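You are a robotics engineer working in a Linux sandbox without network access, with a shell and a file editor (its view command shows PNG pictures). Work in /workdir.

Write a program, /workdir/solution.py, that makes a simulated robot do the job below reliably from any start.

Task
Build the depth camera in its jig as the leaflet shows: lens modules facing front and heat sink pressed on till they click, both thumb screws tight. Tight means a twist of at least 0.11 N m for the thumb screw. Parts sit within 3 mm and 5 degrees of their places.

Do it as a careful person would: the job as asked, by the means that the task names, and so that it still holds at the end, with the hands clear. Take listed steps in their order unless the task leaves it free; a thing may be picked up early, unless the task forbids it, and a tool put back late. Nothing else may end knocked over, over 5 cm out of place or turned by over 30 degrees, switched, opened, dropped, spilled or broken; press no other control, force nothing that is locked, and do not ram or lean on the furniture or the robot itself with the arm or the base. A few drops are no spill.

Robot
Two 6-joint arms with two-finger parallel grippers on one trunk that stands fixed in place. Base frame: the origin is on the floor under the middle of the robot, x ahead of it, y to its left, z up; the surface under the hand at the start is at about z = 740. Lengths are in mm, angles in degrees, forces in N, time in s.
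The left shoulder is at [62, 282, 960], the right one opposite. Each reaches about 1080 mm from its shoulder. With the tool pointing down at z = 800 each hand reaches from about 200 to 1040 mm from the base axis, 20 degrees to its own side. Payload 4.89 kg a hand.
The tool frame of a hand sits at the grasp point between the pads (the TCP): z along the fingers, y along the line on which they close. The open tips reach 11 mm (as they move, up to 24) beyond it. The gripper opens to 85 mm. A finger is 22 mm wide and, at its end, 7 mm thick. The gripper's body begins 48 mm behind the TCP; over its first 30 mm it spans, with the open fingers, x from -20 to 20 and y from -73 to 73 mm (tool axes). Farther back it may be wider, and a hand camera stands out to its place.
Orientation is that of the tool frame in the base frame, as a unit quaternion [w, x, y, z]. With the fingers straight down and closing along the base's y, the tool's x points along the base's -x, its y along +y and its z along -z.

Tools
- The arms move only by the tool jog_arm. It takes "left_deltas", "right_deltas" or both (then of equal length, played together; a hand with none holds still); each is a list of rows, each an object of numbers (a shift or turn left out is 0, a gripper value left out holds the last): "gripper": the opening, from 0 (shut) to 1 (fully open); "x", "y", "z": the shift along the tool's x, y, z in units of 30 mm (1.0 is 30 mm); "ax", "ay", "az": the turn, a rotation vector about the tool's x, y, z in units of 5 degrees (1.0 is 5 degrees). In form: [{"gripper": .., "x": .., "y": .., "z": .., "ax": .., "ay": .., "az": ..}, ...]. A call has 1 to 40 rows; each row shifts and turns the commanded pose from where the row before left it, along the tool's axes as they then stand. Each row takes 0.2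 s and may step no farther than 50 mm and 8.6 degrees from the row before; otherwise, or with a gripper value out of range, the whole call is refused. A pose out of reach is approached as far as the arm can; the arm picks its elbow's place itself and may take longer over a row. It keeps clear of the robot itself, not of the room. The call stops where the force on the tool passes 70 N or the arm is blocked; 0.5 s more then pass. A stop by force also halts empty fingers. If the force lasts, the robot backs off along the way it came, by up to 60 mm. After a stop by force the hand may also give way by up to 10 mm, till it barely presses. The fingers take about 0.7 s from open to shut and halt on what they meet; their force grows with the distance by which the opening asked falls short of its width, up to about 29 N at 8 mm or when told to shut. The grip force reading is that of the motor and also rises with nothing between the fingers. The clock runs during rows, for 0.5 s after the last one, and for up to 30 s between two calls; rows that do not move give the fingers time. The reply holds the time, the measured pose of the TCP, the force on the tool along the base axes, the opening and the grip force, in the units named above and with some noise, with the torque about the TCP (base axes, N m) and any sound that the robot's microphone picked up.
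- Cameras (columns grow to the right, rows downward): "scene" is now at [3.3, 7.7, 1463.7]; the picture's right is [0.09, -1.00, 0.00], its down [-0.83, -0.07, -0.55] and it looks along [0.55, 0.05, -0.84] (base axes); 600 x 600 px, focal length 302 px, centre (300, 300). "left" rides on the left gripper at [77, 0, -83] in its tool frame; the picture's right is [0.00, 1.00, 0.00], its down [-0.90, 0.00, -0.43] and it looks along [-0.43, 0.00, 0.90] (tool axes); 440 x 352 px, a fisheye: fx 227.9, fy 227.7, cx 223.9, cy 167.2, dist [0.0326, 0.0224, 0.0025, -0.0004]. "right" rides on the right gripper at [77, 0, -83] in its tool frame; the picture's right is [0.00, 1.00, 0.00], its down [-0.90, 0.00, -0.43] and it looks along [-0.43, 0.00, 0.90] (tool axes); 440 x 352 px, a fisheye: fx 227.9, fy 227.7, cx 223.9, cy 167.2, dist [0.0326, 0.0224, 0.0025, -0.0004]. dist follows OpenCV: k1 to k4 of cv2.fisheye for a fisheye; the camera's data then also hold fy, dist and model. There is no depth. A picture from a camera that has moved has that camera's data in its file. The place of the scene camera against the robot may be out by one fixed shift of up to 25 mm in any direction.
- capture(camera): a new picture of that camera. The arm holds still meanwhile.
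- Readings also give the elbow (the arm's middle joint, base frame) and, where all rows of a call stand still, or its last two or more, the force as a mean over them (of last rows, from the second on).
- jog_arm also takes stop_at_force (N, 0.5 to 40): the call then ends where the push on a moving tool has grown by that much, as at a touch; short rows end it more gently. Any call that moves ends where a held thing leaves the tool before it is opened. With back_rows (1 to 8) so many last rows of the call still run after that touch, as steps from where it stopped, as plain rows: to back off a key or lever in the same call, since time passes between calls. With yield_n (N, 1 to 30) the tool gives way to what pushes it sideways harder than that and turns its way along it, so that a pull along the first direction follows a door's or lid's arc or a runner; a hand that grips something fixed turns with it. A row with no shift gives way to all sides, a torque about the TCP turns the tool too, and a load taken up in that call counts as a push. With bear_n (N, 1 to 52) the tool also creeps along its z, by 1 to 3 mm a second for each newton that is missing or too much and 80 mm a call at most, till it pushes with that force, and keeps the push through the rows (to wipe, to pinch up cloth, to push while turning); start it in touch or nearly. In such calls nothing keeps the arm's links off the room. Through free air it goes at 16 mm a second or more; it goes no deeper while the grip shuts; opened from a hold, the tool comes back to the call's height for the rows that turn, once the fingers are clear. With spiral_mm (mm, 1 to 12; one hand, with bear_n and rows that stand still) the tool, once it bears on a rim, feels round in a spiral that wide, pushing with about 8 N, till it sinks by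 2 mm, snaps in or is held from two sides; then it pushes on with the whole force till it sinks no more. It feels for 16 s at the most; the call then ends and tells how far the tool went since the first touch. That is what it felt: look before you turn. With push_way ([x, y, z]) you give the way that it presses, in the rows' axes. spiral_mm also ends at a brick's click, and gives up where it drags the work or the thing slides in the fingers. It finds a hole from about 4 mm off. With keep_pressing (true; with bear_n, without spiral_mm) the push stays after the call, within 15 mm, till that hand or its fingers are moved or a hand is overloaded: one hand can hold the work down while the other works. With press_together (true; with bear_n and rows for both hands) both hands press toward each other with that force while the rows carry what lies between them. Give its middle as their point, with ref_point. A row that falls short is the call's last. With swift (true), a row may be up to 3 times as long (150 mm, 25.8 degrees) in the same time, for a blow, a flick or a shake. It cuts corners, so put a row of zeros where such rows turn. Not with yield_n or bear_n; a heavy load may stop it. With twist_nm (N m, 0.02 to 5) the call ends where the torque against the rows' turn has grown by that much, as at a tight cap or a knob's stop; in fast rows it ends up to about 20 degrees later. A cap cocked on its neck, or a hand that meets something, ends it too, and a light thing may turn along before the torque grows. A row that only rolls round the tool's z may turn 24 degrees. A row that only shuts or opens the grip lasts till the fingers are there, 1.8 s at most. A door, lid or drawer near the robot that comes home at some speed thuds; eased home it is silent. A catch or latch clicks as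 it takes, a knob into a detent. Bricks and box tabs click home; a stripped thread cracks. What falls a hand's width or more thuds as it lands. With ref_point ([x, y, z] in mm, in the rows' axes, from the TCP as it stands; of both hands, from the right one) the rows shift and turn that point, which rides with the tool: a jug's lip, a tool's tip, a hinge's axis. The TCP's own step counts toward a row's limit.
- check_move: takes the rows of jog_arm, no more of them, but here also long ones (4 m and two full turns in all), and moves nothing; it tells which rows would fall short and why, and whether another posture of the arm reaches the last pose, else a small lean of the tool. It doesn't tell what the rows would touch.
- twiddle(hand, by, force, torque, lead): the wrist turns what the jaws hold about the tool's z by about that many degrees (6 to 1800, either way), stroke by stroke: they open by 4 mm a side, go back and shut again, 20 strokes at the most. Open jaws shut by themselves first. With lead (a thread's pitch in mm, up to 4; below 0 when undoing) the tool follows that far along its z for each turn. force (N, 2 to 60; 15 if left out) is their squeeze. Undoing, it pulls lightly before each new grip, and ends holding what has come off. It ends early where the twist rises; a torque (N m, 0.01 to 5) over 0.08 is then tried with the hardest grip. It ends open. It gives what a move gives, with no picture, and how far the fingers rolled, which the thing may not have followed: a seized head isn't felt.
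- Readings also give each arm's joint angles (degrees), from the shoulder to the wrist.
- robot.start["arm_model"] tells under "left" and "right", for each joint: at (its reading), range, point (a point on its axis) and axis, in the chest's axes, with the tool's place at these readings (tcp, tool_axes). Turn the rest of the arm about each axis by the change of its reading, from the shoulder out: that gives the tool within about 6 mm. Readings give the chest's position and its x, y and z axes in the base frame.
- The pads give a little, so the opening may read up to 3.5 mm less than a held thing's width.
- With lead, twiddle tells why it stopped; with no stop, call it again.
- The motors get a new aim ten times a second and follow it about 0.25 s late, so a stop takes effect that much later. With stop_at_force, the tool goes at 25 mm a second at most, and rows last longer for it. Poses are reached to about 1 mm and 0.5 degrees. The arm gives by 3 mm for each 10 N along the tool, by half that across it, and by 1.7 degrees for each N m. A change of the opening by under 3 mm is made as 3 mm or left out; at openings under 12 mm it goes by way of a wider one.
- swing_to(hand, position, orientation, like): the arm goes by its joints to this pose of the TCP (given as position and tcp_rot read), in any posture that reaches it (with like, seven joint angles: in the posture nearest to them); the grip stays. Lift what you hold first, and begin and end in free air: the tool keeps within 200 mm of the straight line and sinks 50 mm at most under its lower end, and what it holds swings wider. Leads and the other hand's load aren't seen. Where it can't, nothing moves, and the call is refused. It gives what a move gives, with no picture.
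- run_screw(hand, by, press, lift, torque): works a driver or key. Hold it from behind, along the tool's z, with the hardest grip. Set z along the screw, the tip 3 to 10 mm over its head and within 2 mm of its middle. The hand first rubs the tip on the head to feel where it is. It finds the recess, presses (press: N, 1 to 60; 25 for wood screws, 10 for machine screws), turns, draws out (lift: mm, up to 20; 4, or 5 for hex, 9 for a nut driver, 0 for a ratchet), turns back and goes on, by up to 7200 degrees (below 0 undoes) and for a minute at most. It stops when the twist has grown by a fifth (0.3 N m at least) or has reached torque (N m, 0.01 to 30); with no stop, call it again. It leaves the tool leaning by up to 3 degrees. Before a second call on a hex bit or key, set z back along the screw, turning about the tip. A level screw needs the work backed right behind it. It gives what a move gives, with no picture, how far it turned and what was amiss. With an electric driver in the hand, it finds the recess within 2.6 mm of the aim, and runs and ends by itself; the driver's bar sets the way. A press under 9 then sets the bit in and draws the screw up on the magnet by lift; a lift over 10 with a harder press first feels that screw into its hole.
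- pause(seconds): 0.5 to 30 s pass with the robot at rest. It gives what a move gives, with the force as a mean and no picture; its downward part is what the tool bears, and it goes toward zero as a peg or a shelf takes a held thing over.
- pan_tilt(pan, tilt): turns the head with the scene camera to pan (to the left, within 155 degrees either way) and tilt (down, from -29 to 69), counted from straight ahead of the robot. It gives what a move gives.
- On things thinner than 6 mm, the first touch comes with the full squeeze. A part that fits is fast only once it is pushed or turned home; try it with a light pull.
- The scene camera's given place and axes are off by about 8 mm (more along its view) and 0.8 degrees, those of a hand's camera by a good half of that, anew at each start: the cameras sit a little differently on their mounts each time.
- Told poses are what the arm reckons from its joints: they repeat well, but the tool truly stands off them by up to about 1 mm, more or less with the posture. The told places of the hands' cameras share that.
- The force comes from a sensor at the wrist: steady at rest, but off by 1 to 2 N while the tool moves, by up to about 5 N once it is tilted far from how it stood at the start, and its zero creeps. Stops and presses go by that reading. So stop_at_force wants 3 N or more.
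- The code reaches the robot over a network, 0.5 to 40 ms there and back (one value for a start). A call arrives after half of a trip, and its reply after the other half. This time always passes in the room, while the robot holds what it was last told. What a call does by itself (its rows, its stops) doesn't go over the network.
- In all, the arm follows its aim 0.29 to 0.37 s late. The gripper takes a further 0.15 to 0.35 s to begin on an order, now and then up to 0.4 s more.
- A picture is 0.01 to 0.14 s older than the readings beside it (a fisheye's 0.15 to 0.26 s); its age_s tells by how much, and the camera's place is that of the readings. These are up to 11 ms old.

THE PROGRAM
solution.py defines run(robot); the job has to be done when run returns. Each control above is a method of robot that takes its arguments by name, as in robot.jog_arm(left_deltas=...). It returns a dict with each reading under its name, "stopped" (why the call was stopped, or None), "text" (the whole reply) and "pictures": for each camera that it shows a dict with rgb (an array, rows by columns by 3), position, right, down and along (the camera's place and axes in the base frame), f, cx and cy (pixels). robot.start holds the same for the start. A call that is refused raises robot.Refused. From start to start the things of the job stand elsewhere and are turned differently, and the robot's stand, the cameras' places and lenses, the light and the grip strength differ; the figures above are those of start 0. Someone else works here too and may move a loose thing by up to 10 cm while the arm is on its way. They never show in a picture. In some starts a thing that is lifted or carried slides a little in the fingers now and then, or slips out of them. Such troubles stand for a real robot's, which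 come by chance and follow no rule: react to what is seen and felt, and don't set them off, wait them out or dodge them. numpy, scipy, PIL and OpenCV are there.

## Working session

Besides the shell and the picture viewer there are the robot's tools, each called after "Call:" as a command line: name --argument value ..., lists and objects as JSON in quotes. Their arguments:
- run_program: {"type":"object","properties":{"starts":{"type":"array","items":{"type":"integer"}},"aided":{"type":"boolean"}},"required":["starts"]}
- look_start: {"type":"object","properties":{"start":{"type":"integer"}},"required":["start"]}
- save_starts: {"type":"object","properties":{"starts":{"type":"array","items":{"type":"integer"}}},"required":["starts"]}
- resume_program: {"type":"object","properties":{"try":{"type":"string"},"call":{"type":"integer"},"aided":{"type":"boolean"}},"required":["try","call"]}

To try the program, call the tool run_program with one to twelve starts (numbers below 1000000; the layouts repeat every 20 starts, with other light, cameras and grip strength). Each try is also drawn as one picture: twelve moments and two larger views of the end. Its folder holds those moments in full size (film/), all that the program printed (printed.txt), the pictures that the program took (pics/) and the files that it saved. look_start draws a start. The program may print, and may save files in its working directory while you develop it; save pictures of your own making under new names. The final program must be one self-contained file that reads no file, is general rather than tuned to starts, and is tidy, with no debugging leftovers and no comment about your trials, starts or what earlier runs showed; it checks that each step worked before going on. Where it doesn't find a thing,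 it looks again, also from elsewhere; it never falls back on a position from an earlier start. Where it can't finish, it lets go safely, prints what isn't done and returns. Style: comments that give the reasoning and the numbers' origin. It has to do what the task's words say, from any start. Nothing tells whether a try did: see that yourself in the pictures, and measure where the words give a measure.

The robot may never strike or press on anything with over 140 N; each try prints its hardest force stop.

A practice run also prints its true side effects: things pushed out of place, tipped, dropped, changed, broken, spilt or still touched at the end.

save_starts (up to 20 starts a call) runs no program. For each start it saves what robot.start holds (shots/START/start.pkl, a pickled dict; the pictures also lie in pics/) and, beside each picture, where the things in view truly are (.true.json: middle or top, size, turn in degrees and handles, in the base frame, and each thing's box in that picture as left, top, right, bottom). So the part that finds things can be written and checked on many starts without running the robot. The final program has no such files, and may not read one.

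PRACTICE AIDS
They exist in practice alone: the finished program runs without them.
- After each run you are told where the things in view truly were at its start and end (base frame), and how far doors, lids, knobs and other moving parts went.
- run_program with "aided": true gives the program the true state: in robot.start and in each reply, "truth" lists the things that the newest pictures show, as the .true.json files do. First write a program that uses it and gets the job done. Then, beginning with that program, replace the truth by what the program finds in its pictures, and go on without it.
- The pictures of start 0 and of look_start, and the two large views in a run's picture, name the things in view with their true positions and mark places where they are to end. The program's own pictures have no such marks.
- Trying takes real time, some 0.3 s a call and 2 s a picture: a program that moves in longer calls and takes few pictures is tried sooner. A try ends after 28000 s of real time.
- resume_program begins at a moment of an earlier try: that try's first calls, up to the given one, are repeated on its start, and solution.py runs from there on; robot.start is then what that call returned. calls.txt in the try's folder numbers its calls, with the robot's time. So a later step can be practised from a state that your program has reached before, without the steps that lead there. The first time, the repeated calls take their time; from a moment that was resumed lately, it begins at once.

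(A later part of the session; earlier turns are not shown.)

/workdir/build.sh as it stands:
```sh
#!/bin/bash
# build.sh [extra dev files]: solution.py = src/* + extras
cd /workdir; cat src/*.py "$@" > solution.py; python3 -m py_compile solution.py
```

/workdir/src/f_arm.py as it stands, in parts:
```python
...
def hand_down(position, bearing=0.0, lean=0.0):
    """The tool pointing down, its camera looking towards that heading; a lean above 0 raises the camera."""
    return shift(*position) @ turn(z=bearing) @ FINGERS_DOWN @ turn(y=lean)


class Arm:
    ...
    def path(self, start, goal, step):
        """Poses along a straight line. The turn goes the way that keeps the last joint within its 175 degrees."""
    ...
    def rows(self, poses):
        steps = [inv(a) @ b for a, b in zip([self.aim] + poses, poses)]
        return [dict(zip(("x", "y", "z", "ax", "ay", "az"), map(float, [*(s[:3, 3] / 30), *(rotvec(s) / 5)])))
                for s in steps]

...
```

```bash
cd /workdir && cat runs/006_start19/printed.txt | cut -c1-200 | head -150
```

```text
   >> None taken
[76.4, -0.1, -83.5] [-19.98, -20.04, 88.33]
   >> None taken
[76.49, 0.56, -83.8] [-19.94, -20.05, 88.39]
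   >> None taken
[76.97, -0.79, -83.4] [-19.96, -20.02, 88.42]
   >> None taken
[76.25, -0.27, -83.08] [-20.01, -20.08, 88.38]
calib [595.72, -70.04, 750.7] [0.05, -0.12, -90.2] 0.7889303373523241 [1.71, 1.4, 3.46] [-0.37, 0.07, -0.08]
[-0.0, 0.04, -0.33] [-0.02, 0.01, -0.01]
[-0.34, -0.13, 0.48] [-0.07, 0.06, -0.05]
[0.02, 0.11, -0.4] [-0.19, 0.05, 0.01]
[-0.06, -0.25, 0.13] [0.18, 0.11, 0.02]
above z 767.60 aimz 767.60 dxy [0. 0.] F [ 0.58 -0.03  0.24] gap 19.6 0.1
  h 2.18  z 766.50 aimz 766.40 dxy [-0.2  0. ] F [ 0.5  -0.34  0.2 ] gap 19.6 0.1
  h 1.28  z 765.60 aimz 765.20 dxy [-0.2  0.1] F [ 0.14 -0.06  0.24] gap 19.6 0.0
  h 0.28  z 764.60 aimz 764.00 dxy [-0.4  0.1] F [ 0.24 -0.06  0.27] gap 19.6 0.1
  h -0.42  z 763.90 aimz 762.80 dxy [-0.3  0.2] F [-0.13  0.29  2.37] gap 20.0 0.1
  h -0.42  z 763.90 aimz 761.60 dxy [-0.3  0.2] F [-0.67  0.91  5.05] gap 20.0 0.0
  h -0.42  z 763.90 aimz 760.40 dxy [-0.3  0.2] F [-1.16  1.41  7.45] gap 20.0 0.0
   >> None taken
   >> None taken
located [521.88, 132.42, 753.84] [-0.06, -0.57, 117.83] 0.8013439382375338
   >> None taken
hover [-0.18, -0.48, 0.14] [0.05, 0.13, -0.12] 0.8394441697099325
down z 784.50 aimz 784.46 dxy [ 0.22 -0.3 ] F [0.76 0.   0.32] gap 28.3 0.0
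gripped z 784.60 aimz 784.46 dxy [ 0.22 -0.3 ] F [0.62 0.05 0.58] gap 12.0 30.4
lifted z 854.10 aimz 854.46 dxy [-0.08 -0.3 ] F [ 0.03  0.01 -0.62] gap 12.0 30.3
   >> None taken
inhand [0.91, 3.95, 30.46] [-179.71, -0.33, -0.07] change [0.36, -0.04, 0.18] [0.24, 0.38, -0.34] 0.7948734605669084
   >> None taken
inhand [0.91, 3.88, 30.37] [-179.81, -0.48, -0.48] change [-0.0, 0.08, 0.09] [-0.1, 0.26, -0.09] 0.7500359922121088
case [0.21, -0.45, -0.22] [-0.05, 0.02, 0.16] 0.8796094900939192
above z 798.10 aimz 797.83 dxy [-0.11  0.13] F [ 0.35  0.15 -0.09] gap 12.0 29.4
  h 8.77  z 796.60 aimz 796.63 dxy [-0.11  0.33] F [0.55 0.02 0.15] gap 12.0 29.8
  h 7.87  z 795.70 aimz 795.43 dxy [0.09 0.33] F [ 0.56 -0.1   0.01] gap 12.0 30.3
  h 6.77  z 794.60 aimz 794.23 dxy [-0.01  0.13] F [ 0.38  0.08 -0.11] gap 12.0 29.4
  h 5.57  z 793.40 aimz 793.03 dxy [-0.01  0.33] F [ 0.14 -0.01 -0.05] gap 12.0 30.2
  h 4.67  z 792.50 aimz 791.83 dxy [0.19 0.33] F [ 0.07 -0.11  0.04] gap 12.0 30.0
  h 3.27  z 791.10 aimz 790.63 dxy [0.09 0.33] F [0.5  0.26 0.03] gap 12.0 30.1
  h 2.27  z 790.10 aimz 789.43 dxy [0.09 0.33] F [ 0.65 -0.18  1.75] gap 12.0 29.7
  h 2.17  z 790.00 aimz 788.23 dxy [0.09 0.43] F [0.37 0.06 4.91] gap 12.0 29.5
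  h 2.17  z 790.00 aimz 787.03 dxy [0.09 0.43] F [-0.15  0.14  7.19] gap 12.0 29.7
   >> None taken
   >> None taken
located [588.83, -69.64, 758.47] [0.03, 0.22, -89.87] 0.7347309897965064
board in case [-0.37, -6.88, 7.79] [-0.23, 0.2, 0.33]
   >> None taken
   >> None taken
located [442.77, 112.9, 745.88] [-0.2, -0.16, -91.59] 0.8710854051334426
   >> None taken
hover [0.15, 0.05, -0.03] [0.02, -0.07, 0.12] 0.87403827961176
down z 776.40 aimz 776.40 dxy [0. 0.] F [ 0.37 -0.04 -0.21] gap 38.0 0.0
gripped z 776.50 aimz 776.40 dxy [0. 0.] F [0.15 0.1  0.1 ] gap 21.6 29.3
lifted z 845.90 aimz 846.09 dxy [-0.13 -0.28] F [-0.08  0.48  0.16] gap 21.6 29.8
   >> None taken
inhand [-0.85, 2.68, 30.62] [1.49, -179.46, 0.9] change [0.5, 0.24, 0.04] [0.6, 0.01, -1.11] 0.7331594902693096
   >> None taken
inhand [-0.81, 2.68, 30.66] [1.12, -179.62, 1.14] change [-0.03, -0.0, -0.03] [0.15, -0.16, 0.24] 0.768623614648548
board [-0.79, -0.08, 0.13] [0.02, 0.01, -0.25] 0.6592432923376039
above z 796.60 aimz 796.43 dxy [-0.18 -0.1 ] F [ 0.03 -0.02  0.19] gap 21.6 30.0
  h 4.27  z 795.70 aimz 795.23 dxy [0.02 0.2 ] F [0.06 0.12 0.21] gap 21.6 29.9
  h 2.87  z 794.30 aimz 794.03 dxy [-0.18  0.1 ] F [0.04 0.11 1.03] gap 21.6 29.9
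  h 2.87  z 794.30 aimz 792.83 dxy [-0.18 -0.  ] F [0.   0.2  2.85] gap 21.6 29.9
  h 2.67  z 794.10 aimz 791.63 dxy [-0.18  0.1 ] F [-0.33  0.85  4.83] gap 21.6 30.1
  h 0.97  z 792.40 aimz 790.43 dxy [-0.08  0.1 ] F [-0.68  0.79  6.78] gap 21.6 29.6
  h 0.87  z 792.30 aimz 789.23 dxy [ 0.12 -0.  ] F [-0.62  0.97  7.73] gap 21.6 29.5
  h 0.77  z 792.20 aimz 788.03 dxy [ 0.02 -0.2 ] F [0.52 1.16 9.45] gap 21.6 30.3
  h 0.67  z 792.10 aimz 786.83 dxy [ 0.12 -0.9 ] F [ 0.19  1.44 11.57] gap 21.6 29.7
  h 0.67  z 792.10 aimz 785.63 dxy [ 0.22 -0.8 ] F [-0.38 -0.08 13.46] gap 21.6 30.2
  h 0.57  z 792.00 aimz 784.43 dxy [ 0.22 -0.8 ] F [-1.1   0.22 15.65] gap 21.6 30.1
  h 0.47  z 791.90 aimz 783.23 dxy [ 0.32 -0.8 ] F [-1.7  0.5 17.8] gap 21.6 29.8
   >> 107.0 heard: snap
  h -0.53  z 790.90 aimz 782.03 dxy [ 0.12 -0.6 ] F [-2.53  1.02 20.37] gap 21.6 29.6
  h -0.63  z 790.80 aimz 780.83 dxy [ 0.12 -0.8 ] F [-2.86  3.25 22.71] gap 21.6 29.5
eased z 790.90 aimz 785.83 dxy [ 0.12 -0.8 ] F [-0.1  -0.75 12.07] gap 21.6 29.4
   >> None taken
   >> None taken
located [444.34, 178.09, 746.05] [0.48, -0.92, -90.14] 0.9032516397746476
   >> None taken
hover [-0.12, -0.28, 0.0] [-0.0, -0.07, -0.12] 0.8864309376732324
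down z 776.70 aimz 776.70 dxy [0. 0.] F [ 0.71  0.22 -0.05] gap 38.4 0.0
gripped z 776.70 aimz 776.70 dxy [0. 0.] F [0.6  0.21 0.16] gap 21.6 30.2
lifted z 846.20 aimz 846.20 dxy [0. 0.] F [0.2  0.31 0.24] gap 21.6 29.6
   >> None taken
inhand [-0.84, 2.79, 30.71] [-0.12, 179.61, -0.65] change [0.34, 0.17, -0.01] [0.34, -0.37, 0.02] 0.7222476561726547
   >> None taken
inhand [-0.66, 2.83, 30.67] [0.73, 179.72, -0.82] change [-0.19, 0.04, 0.04] [0.11, 0.12, 0.54] 0.6618634819672488
board [0.15, 0.62, 0.48] [0.03, -0.0, -1.18] 0.6692674436634852
above z 796.00 aimz 796.00 dxy [0. 0.] F [ 0.49 -0.05  0.21] gap 21.6 29.6
  h 3.48  z 795.10 aimz 794.80 dxy [ 0.1 -0.1] F [0.11 0.1  0.44] gap 21.6 29.7
  h 2.18  z 793.80 aimz 793.60 dxy [ 0.1 -0.1] F [0.45 0.43 0.71] gap 21.6 29.7
  h 1.38  z 793.00 aimz 792.40 dxy [0.3 0. ] F [0.45 0.35 0.79] gap 21.6 29.7
  h 1.18  z 792.80 aimz 791.20 dxy [0.3 0. ] F [0.39 0.48 2.95] gap 21.6 29.7
  h 1.18  z 792.80 aimz 790.00 dxy [ 0.4 -0.1] F [0.04 0.76 5.37] gap 21.6 30.4
  h 1.08  z 792.70 aimz 788.80 dxy [0.5 0.2] F [-0.15 -0.71  7.35] gap 21.6 29.6
  h 0.98  z 792.60 aimz 787.60 dxy [0.8 0. ] F [-0.61  1.25  9.48] gap 21.6 29.0
  h 0.98  z 792.60 aimz 786.40 dxy [ 0.9 -0.3] F [-1.55  0.16 13.37] gap 21.6 29.9
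  h 0.98  z 792.60 aimz 785.20 dxy [ 0.8 -0.2] F [-0.06 -0.22 15.15] gap 21.6 30.1
  h 0.78  z 792.40 aimz 784.00 dxy [ 0.7 -0.5] F [-0.47  2.   17.32] gap 21.6 29.9
   >> 144.2 heard: snap
  h -0.12  z 791.50 aimz 782.80 dxy [ 0.4 -0.3] F [-1.31  0.67 17.65] gap 21.6 29.6
  h -0.12  z 791.50 aimz 781.60 dxy [ 0.5 -0.3] F [-3.56  1.21 19.93] gap 21.6 29.2
  h -0.22  z 791.40 aimz 780.40 dxy [ 0.6 -0.3] F [-3.99  1.6  21.9 ] gap 21.6 29.7
  h -0.42  z 791.20 aimz 779.20 dxy [ 0.7 -0.4] F [-4.5   1.72 23.65] gap 21.6 29.7
eased z 791.20 aimz 784.20 dxy [ 0.6 -0.4] F [-0.15 -0.3  15.45] gap 21.6 30.5
   >> None taken
   >> None taken
located [444.94, 242.89, 745.88] [0.16, -0.46, -90.82] 0.8667464473010191
   >> None taken
hover [0.11, 0.14, 0.03] [0.03, -0.06, 0.06] 0.869454191470136
down z 776.70 aimz 776.70 dxy [0. 0.] F [0.3  0.23 0.07] gap 38.4 0.0
gripped z 776.70 aimz 776.70 dxy [-0.1  0.1] F [0.03 0.19 0.24] gap 21.6 30.3
lifted z 845.80 aimz 846.12 dxy [ 0.04 -0.05] F [-0.06  0.45  0.1 ] gap 21.6 29.7
   >> None taken
inhand [-0.57, 2.82, 30.72] [-1.08, -179.98, 0.4] change [0.37, -0.41, 0.1] [0.31, -0.06, 0.49] 0.7551374454074652
   >> None taken
inhand [-0.46, 2.79, 30.62] [-0.96, -179.9, 0.77] change [-0.11, -0.03, 0.09] [0.23, 0.08, -0.08] 0.7667682425845826
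board [-0.32, 1.25, 0.21] [0.0, 0.01, 0.33] 0.6159666567303536
above z 796.20 aimz 796.39 dxy [-0.12 -0.29] F [0.64 0.34 0.03] gap 21.6 29.9
  h 3.81  z 795.20 aimz 795.19 dxy [-0.22 -0.19] F [0.49 0.39 0.  ] gap 21.6 30.0
  h 2.61  z 794.00 aimz 793.99 dxy [-0.32 -0.19] F [0.11 0.22 0.11] gap 21.6 29.5
  h 1.61  z 793.00 aimz 792.79 dxy [-0.42 -0.59] F [ 0.2   0.17 -0.28] gap 21.6 29.5
  h 1.21  z 792.60 aimz 791.59 dxy [-0.42 -0.69] F [0.08 0.41 1.42] gap 21.6 29.7
  h 1.11  z 792.50 aimz 790.39 dxy [-0.42 -0.79] F [-0.36  0.82  4.44] gap 21.6 29.5
  h 0.81  z 792.20 aimz 789.19 dxy [-0.52  0.01] F [-0.84 -0.84  6.43] gap 21.6 29.2
  h 0.71  z 792.10 aimz 787.99 dxy [-0.42 -0.19] F [-1.44  1.41  8.78] gap 21.6 29.9
  h 0.71  z 792.10 aimz 786.79 dxy [-0.42 -0.09] F [-1.94 -0.28 10.75] gap 21.6 29.3
  h 0.61  z 792.00 aimz 785.59 dxy [-0.42 -0.29] F [-2.6   2.18 13.29] gap 21.6 30.0
  h 0.51  z 791.90 aimz 784.39 dxy [-0.42 -0.29] F [-3.49  0.71 16.96] gap 21.6 30.3
   >> 184.8 heard: snap
  h -0.19  z 791.20 aimz 783.19 dxy [-0.72 -0.29] F [-5.33  1.01 18.19] gap 21.6 29.7
  h -0.29  z 791.10 aimz 781.99 dxy [-0.62 -0.29] F [-7.03  1.43 20.19] gap 21.6 30.2
  h -0.29  z 791.10 aimz 780.79 dxy [-0.62 -0.39] F [-7.69  1.81 22.52] gap 21.6 29.9
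eased z 791.10 aimz 785.79 dxy [-0.82 -0.29] F [-2.75 -0.59 11.68] gap 21.6 29.6
   >> None taken
   >> None taken
located [545.02, 241.8, 743.61] [-0.68, 0.67, -91.06] 0.8778224040913671
   >> None taken
hover [0.1, 0.57, 0.02] [-0.08, -0.0, -0.01] 0.825194010830709
down z 773.70 aimz 773.70 dxy [0. 0.] F [0.3  0.19 0.07] gap 52.4 0.0
gripped z 773.80 aimz 773.70 dxy [0. 0.] F [0.12 0.19 0.27] gap 36.0 29.4
lifted z 843.90 aimz 843.90 dxy [0. 0.] F [ 0.06  0.1  -0.17] gap 36.0 30.0
   >> None taken
inhand [-1.52, -0.4, 30.11] [-126.81, 126.11, -2.08] change [-0.01, 0.95, 0.05] [1.42, 0.13, -0.28] 0.8984613225574621
   >> None taken
inhand [-1.69, -0.38, 30.09] [-126.61, 125.89, -2.64] change [-0.02, 0.17, 0.02] [0.47, 0.05, -0.01] 0.7995173090940964
board [-0.56, 1.01, 0.14] [-0.01, -0.01, -0.34] 0.4151893773805532
above z 795.60 aimz 795.60 dxy [0. 0.] F [ 0.13  0.22 -0.16] gap 36.0 29.2
  h 2.92  z 793.60 aimz 794.40 dxy [ 0.9 -0.1] F [0.12 0.18 0.18] gap 36.0 29.3
```

View /workdir/runs/008_start19/film.png

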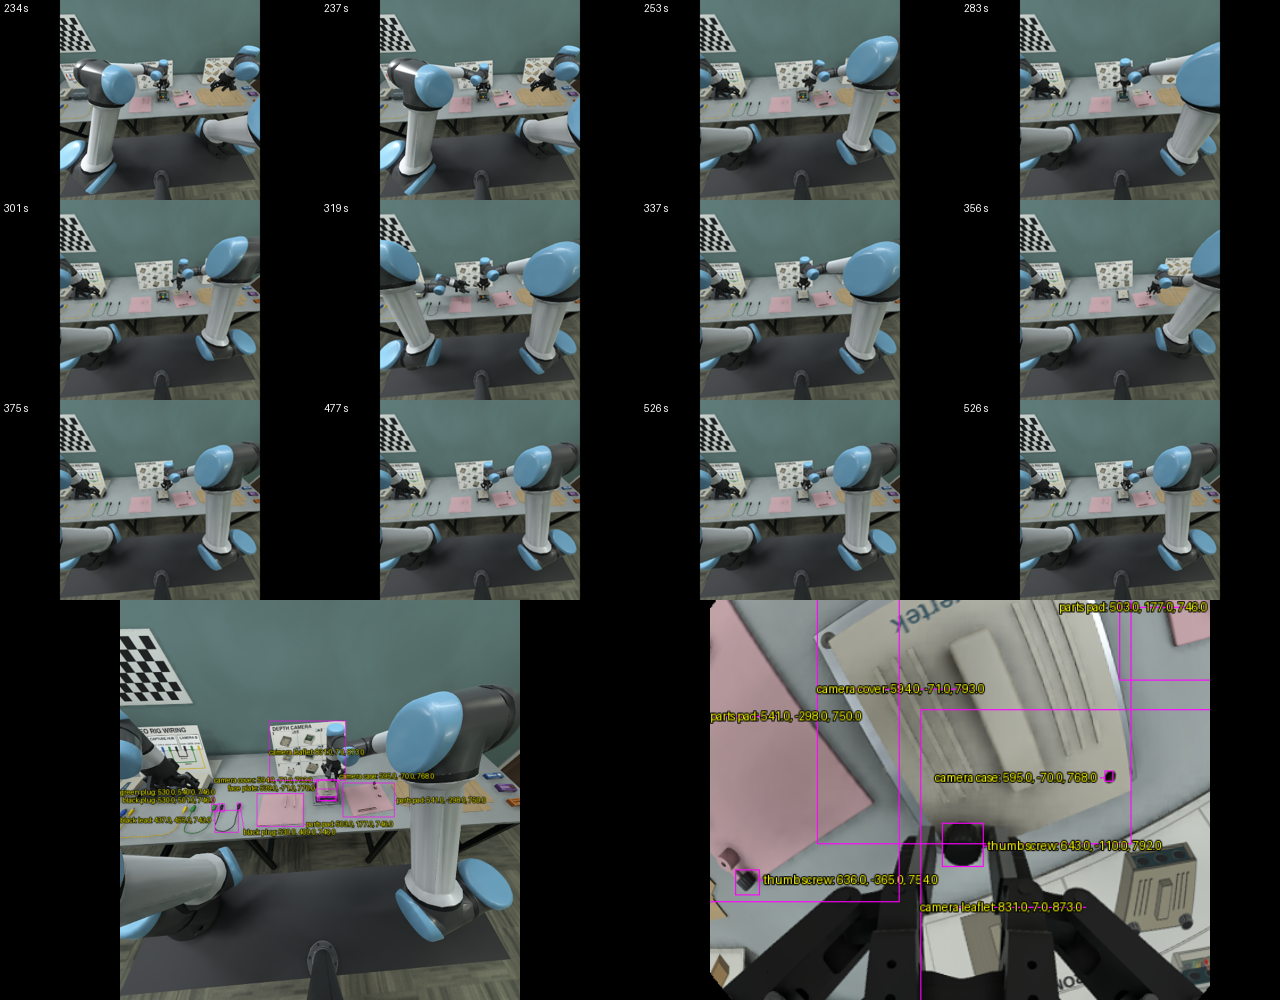

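```bash
cd /workdir && cat > dev/t4.py <<'EOF'


def run(robot):
    state=dict(robot.start); L,R=Arm(robot,'left',state),Arm(robot,'right',state)
    def chk(arm,*goals):
        poses=[]
        for g in goals: poses+=arm.path(poses[-1] if poses else arm.aim,g,100)
        k=len(poses)//40+1; poses=poses[::-1][::k][::-1]
        t=_time.time(); r=robot.check_move(**{arm.side+'_deltas':arm.rows(poses)})
        print(len(poses),'%.1fs'%(_time.time()-t),{k:v for k,v in r.items()})
    chk(L,hand_down((600,300,800)))
    chk(L,hand_down((390,250,800),0,-45))
    chk(R,hand_down((908,-418,830),0,25))
    chk(R,hand_down((650,-300,780),140,55))
    chk(R,hand_down((650,-300,780),-140,55))
    chk(R,hand_down((650,-300,780),90,55))
    chk(R,hand_down((650,-300,780),-90,55))
    chk(R,hand_down((500,-250,780),0,55))
    chk(R,hand_down((500,-250,780),-90,-35))
EOF
./build.sh dev/dbg.py dev/t4.py
```

```text
(no output)
```

Call:
run_program --starts '[19]' --aided true

```text
start 19: the program ran to its end; ended at 0 s after 9 calls; force stops 0; side effects: none; picture: runs/012_start19/film.png
truly, at the start (base frame, mm): circuit board middle [522.0, 133.0, 761.0], turned 118.0 degrees; face plate middle [463.0, -279.0, 761.0], turned -82.0 degrees; camera cover middle [642.0, -247.0, 754.0], turned 7.0 degrees; lens module middle [439.0, 113.0, 754.0], turned -91.0 degrees; lens module middle [441.0, 243.0, 754.0], turned -91.0 degrees; lens module middle [440.0, 178.0, 754.0], turned -91.0 degrees; heat sink middle [544.0, 242.0, 754.0], turned -91.0 degrees; thumb screw middle [552.0, -373.0, 763.0], turned 98.0 degrees; thumb screw middle [637.0, -365.0, 754.0], turned 96.0 degrees; parts pad middle [542.0, -298.0, 750.0], turned -82.0 degrees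; camera case middle [595.0, -70.0, 768.0], turned -90.0 degrees; parts pad middle [503.0, 177.0, 746.0], turned -91.0 degrees; treat box lid flap middle [560.0, -489.0, 741.0], turned to 0.0 degrees (shut 90.0, open 0.0); black plug middle [530.0, 409.0, 746.0], turned -90.0 degrees; camera leaflet middle [831.0, 7.0, 873.0], turned -86.0 degrees; treat box lid middle [560.0, -590.0, 741.0], turned to 0.0 degrees (shut 90.0, open 0.0)
truly, at the end (base frame, mm): circuit board middle [522.0, 133.0, 761.0], turned 118.0 degrees; face plate middle [463.0, -279.0, 761.0], turned -82.0 degrees; camera cover middle [642.0, -247.0, 754.0], turned 7.0 degrees; lens module middle [439.0, 113.0, 754.0], turned -91.0 degrees; lens module middle [441.0, 243.0, 754.0], turned -91.0 degrees; lens module middle [440.0, 178.0, 754.0], turned -91.0 degrees; heat sink middle [544.0, 242.0, 754.0], turned -91.0 degrees; thumb screw middle [552.0, -373.0, 763.0], turned 98.0 degrees; thumb screw middle [637.0, -365.0, 754.0], turned 96.0 degrees; parts pad middle [542.0, -298.0, 750.0], turned -82.0 degrees; camera case middle [595.0, -70.0, 768.0], turned -90.0 degrees; parts pad middle [503.0, 177.0, 746.0], turned -91.0 degrees; treat box lid flap middle [560.0, -489.0, 741.0], turned to 0.0 degrees (shut 90.0, open 0.0); black plug middle [530.0, 409.0, 746.0], turned -90.0 degrees; camera leaflet middle [831.0, 7.0, 873.0], turned -86.0 degrees; treat box lid middle [560.0, -590.0, 741.0], turned to 0.0 degrees (shut 90.0, open 0.0)
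truly, parts that move: treat box lid flap turns from 90 (shut) to 0 (open) degrees: 0 at the start, 0 to 0 on the way, 0 at the end; treat box lid turns from 90 (shut) to 0 (open) degrees: 0 at the start, 0 to 0 on the way, 0 at the end
es': {}}
16 0.1s {'stopped': None, 'text': 'every row is in reach', 'every row is in reach': '', 'truth': [{'name': 'circuit board', 'centre': [522.0, 133.0, 761.0], 'size': [84.0, 82.0, 16.0], 'yaw': 118.0, 'tilt': 0, 'foot_top_z': [753.0, 769.0]}, {'name': 'face plate', 'centre': [463.0, -279.0, 761.0], 'size': [95.0, 4.0, 32.0], 'yaw': -82.0, 'tilt': 0, 'foot_top_z': [745.0, 776.0]}, {'name': 'camera cover', 'centre': [642.0, -247.0, 754.0], 'size': [103.0, 122.0, 20.0], 'yaw': 7.0, 'tilt': 5, 'foot_top_z': [740.0, 769.0]}, {'name': 'lens module', 'centre': [439.0, 113.0, 754.0], 'size': [18.0, 22.0, 19.0], 'yaw': -91.0, 'tilt': 0, 'foot_top_z': [745.0, 764.0]}, {'name': 'lens module', 'centre': [441.0, 243.0, 754.0], 'size': [18.0, 22.0, 19.0], 'yaw': -91.0, 'tilt': 0, 'foot_top_z': [745.0, 764.0]}, {'name': 'lens module', 'centre': [440.0, 178.0, 754.0], 'size': [18.0, 22.0, 19.0], 'yaw': -91.0, 'tilt': 0, 'foot_top_z': [745.0, 764.0]}, {'name': 'heat sink', 'centre': [544.0, 242.0, 754.0], 'size': [36.0, 18.0, 18.0], 'yaw': -91.0, 'tilt': 0, 'foot_top_z': [745.0, 763.0]}, {'name': 'thumb screw', 'centre': [552.0, -373.0, 763.0], 'size': [18.0, 18.0, 23.0], 'yaw': 98.0, 'tilt': 0, 'foot_top_z': [752.0, 775.0]}, {'name': 'thumb screw', 'centre': [637.0, -365.0, 754.0], 'size': [18.0, 18.0, 23.0], 'yaw': 96.0, 'tilt': 90, 'foot_top_z': [743.0, 764.0]}, {'name': 'parts pad', 'centre': [542.0, -298.0, 750.0], 'size': [230.0, 200.0, 21.0], 'yaw': -82.0, 'tilt': 0, 'foot_top_z': [740.0, 761.0]}, {'name': 'camera case', 'centre': [595.0, -70.0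, 768.0], 'size': [103.0, 122.0, 36.0], 'yaw': -90.0, 'tilt': 0, 'foot_top_z': [750.0, 786.0]}, {'name': 'parts pad', 'centre': [503.0, 177.0, 746.0], 'size': [230.0, 200.0, 13.0], 'yaw': -91.0, 'tilt': 0, 'foot_top_z': [740.0, 753.0]}, {'name': 'treat box lid flap', 'centre': [560.0, -489.0, 741.0], 'handles': [[560.0, -477.0, 741.0]], 'moves': 'turns', 'axis': [1.0, 0.0, 0.0], 'pivot': [560.0, -509.0, 741.0], 'now': 0.0, 'shut_open': [90.0, 0.0]}, {'name': 'black plug', 'centre': [530.0, 409.0, 746.0], 'size': [13.0, 12.0, 50.0], 'yaw': -90.0, 'tilt': 90, 'foot_top_z': [740.0, 752.0]}, {'name': 'camera leaflet', 'centre': [831.0, 7.0, 873.0], 'size': [420.0, 193.0, 265.0], 'yaw': -86.0, 'tilt': 0, 'foot_top_z': [740.0, 1005.0]}, {'name': 'treat box lid', 'centre': [560.0, -590.0, 741.0], 'moves': 'turns', 'axis': [1.0, 0.0, 0.0], 'pivot': [560.0, -672.0, 741.0], 'now': 0.0, 'shut_open': [90.0, 0.0]}], 'pictures': {}}
```

```bash
cd /workdir && sed "s/'truth'.*//" runs/012_start19/printed.txt | cut -c1-700
```

```text
4 0.2s {'stopped': None, 'text': 'every row is in reach', 'every row is in reach': '', 
6 0.2s {'stopped': None, 'text': "left hand would fall short: row 6 (row 6: the arm would meet the robot's body; short by 35.0 mm and 5.0 degrees; no clear posture reaches the last pose from here; it does with the tool turned by [-11.0, 0.0, -11.0] degrees about the base axes)", 'left hand would fall short': "row 6 (row 6: the arm would meet the robot's body; short by 35.0 mm and 5.0 degrees; no clear posture reaches the last pose from here; it does with the tool turned by [-11.0, 0.0, -11.0] degrees about the base axes)", 
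5 0.2s {'stopped': None, 'text': 'right hand would fall short: row 5 (row 5: joint 3 at its end (1 is at the shoulder); short by 42.0 mm and 3.0 degrees; no clear posture reaches the last pose from here; it does with the tool turned by [0.0, -30.0, 0.0] degrees about the base axes)', 'right hand would fall short': 'row 5 (row 5: joint 3 at its end (1 is at the shoulder); short by 42.0 mm and 3.0 degrees; no clear posture reaches the last pose from here; it does with the tool turned by [0.0, -30.0, 0.0] degrees about the base axes)', 
25 0.2s {'stopped': None, 'text': 'every row is in reach', 'every row is in reach': '', 
25 0.2s {'stopped': None, 'text': 'every row is in reach', 'every row is in reach': '', 
19 0.2s {'stopped': None, 'text': 'every row is in reach', 'every row is in reach': '', 
19 0.2s {'stopped': None, 'text': 'every row is in reach', 'every row is in reach': '', 
7 0.2s {'stopped': None, 'text': 'every row is in reach', 'every row is in reach': '', 
16 0.1s {'stopped': None, 'text': 'every row is in reach', 'every row is in reach': '', 
```

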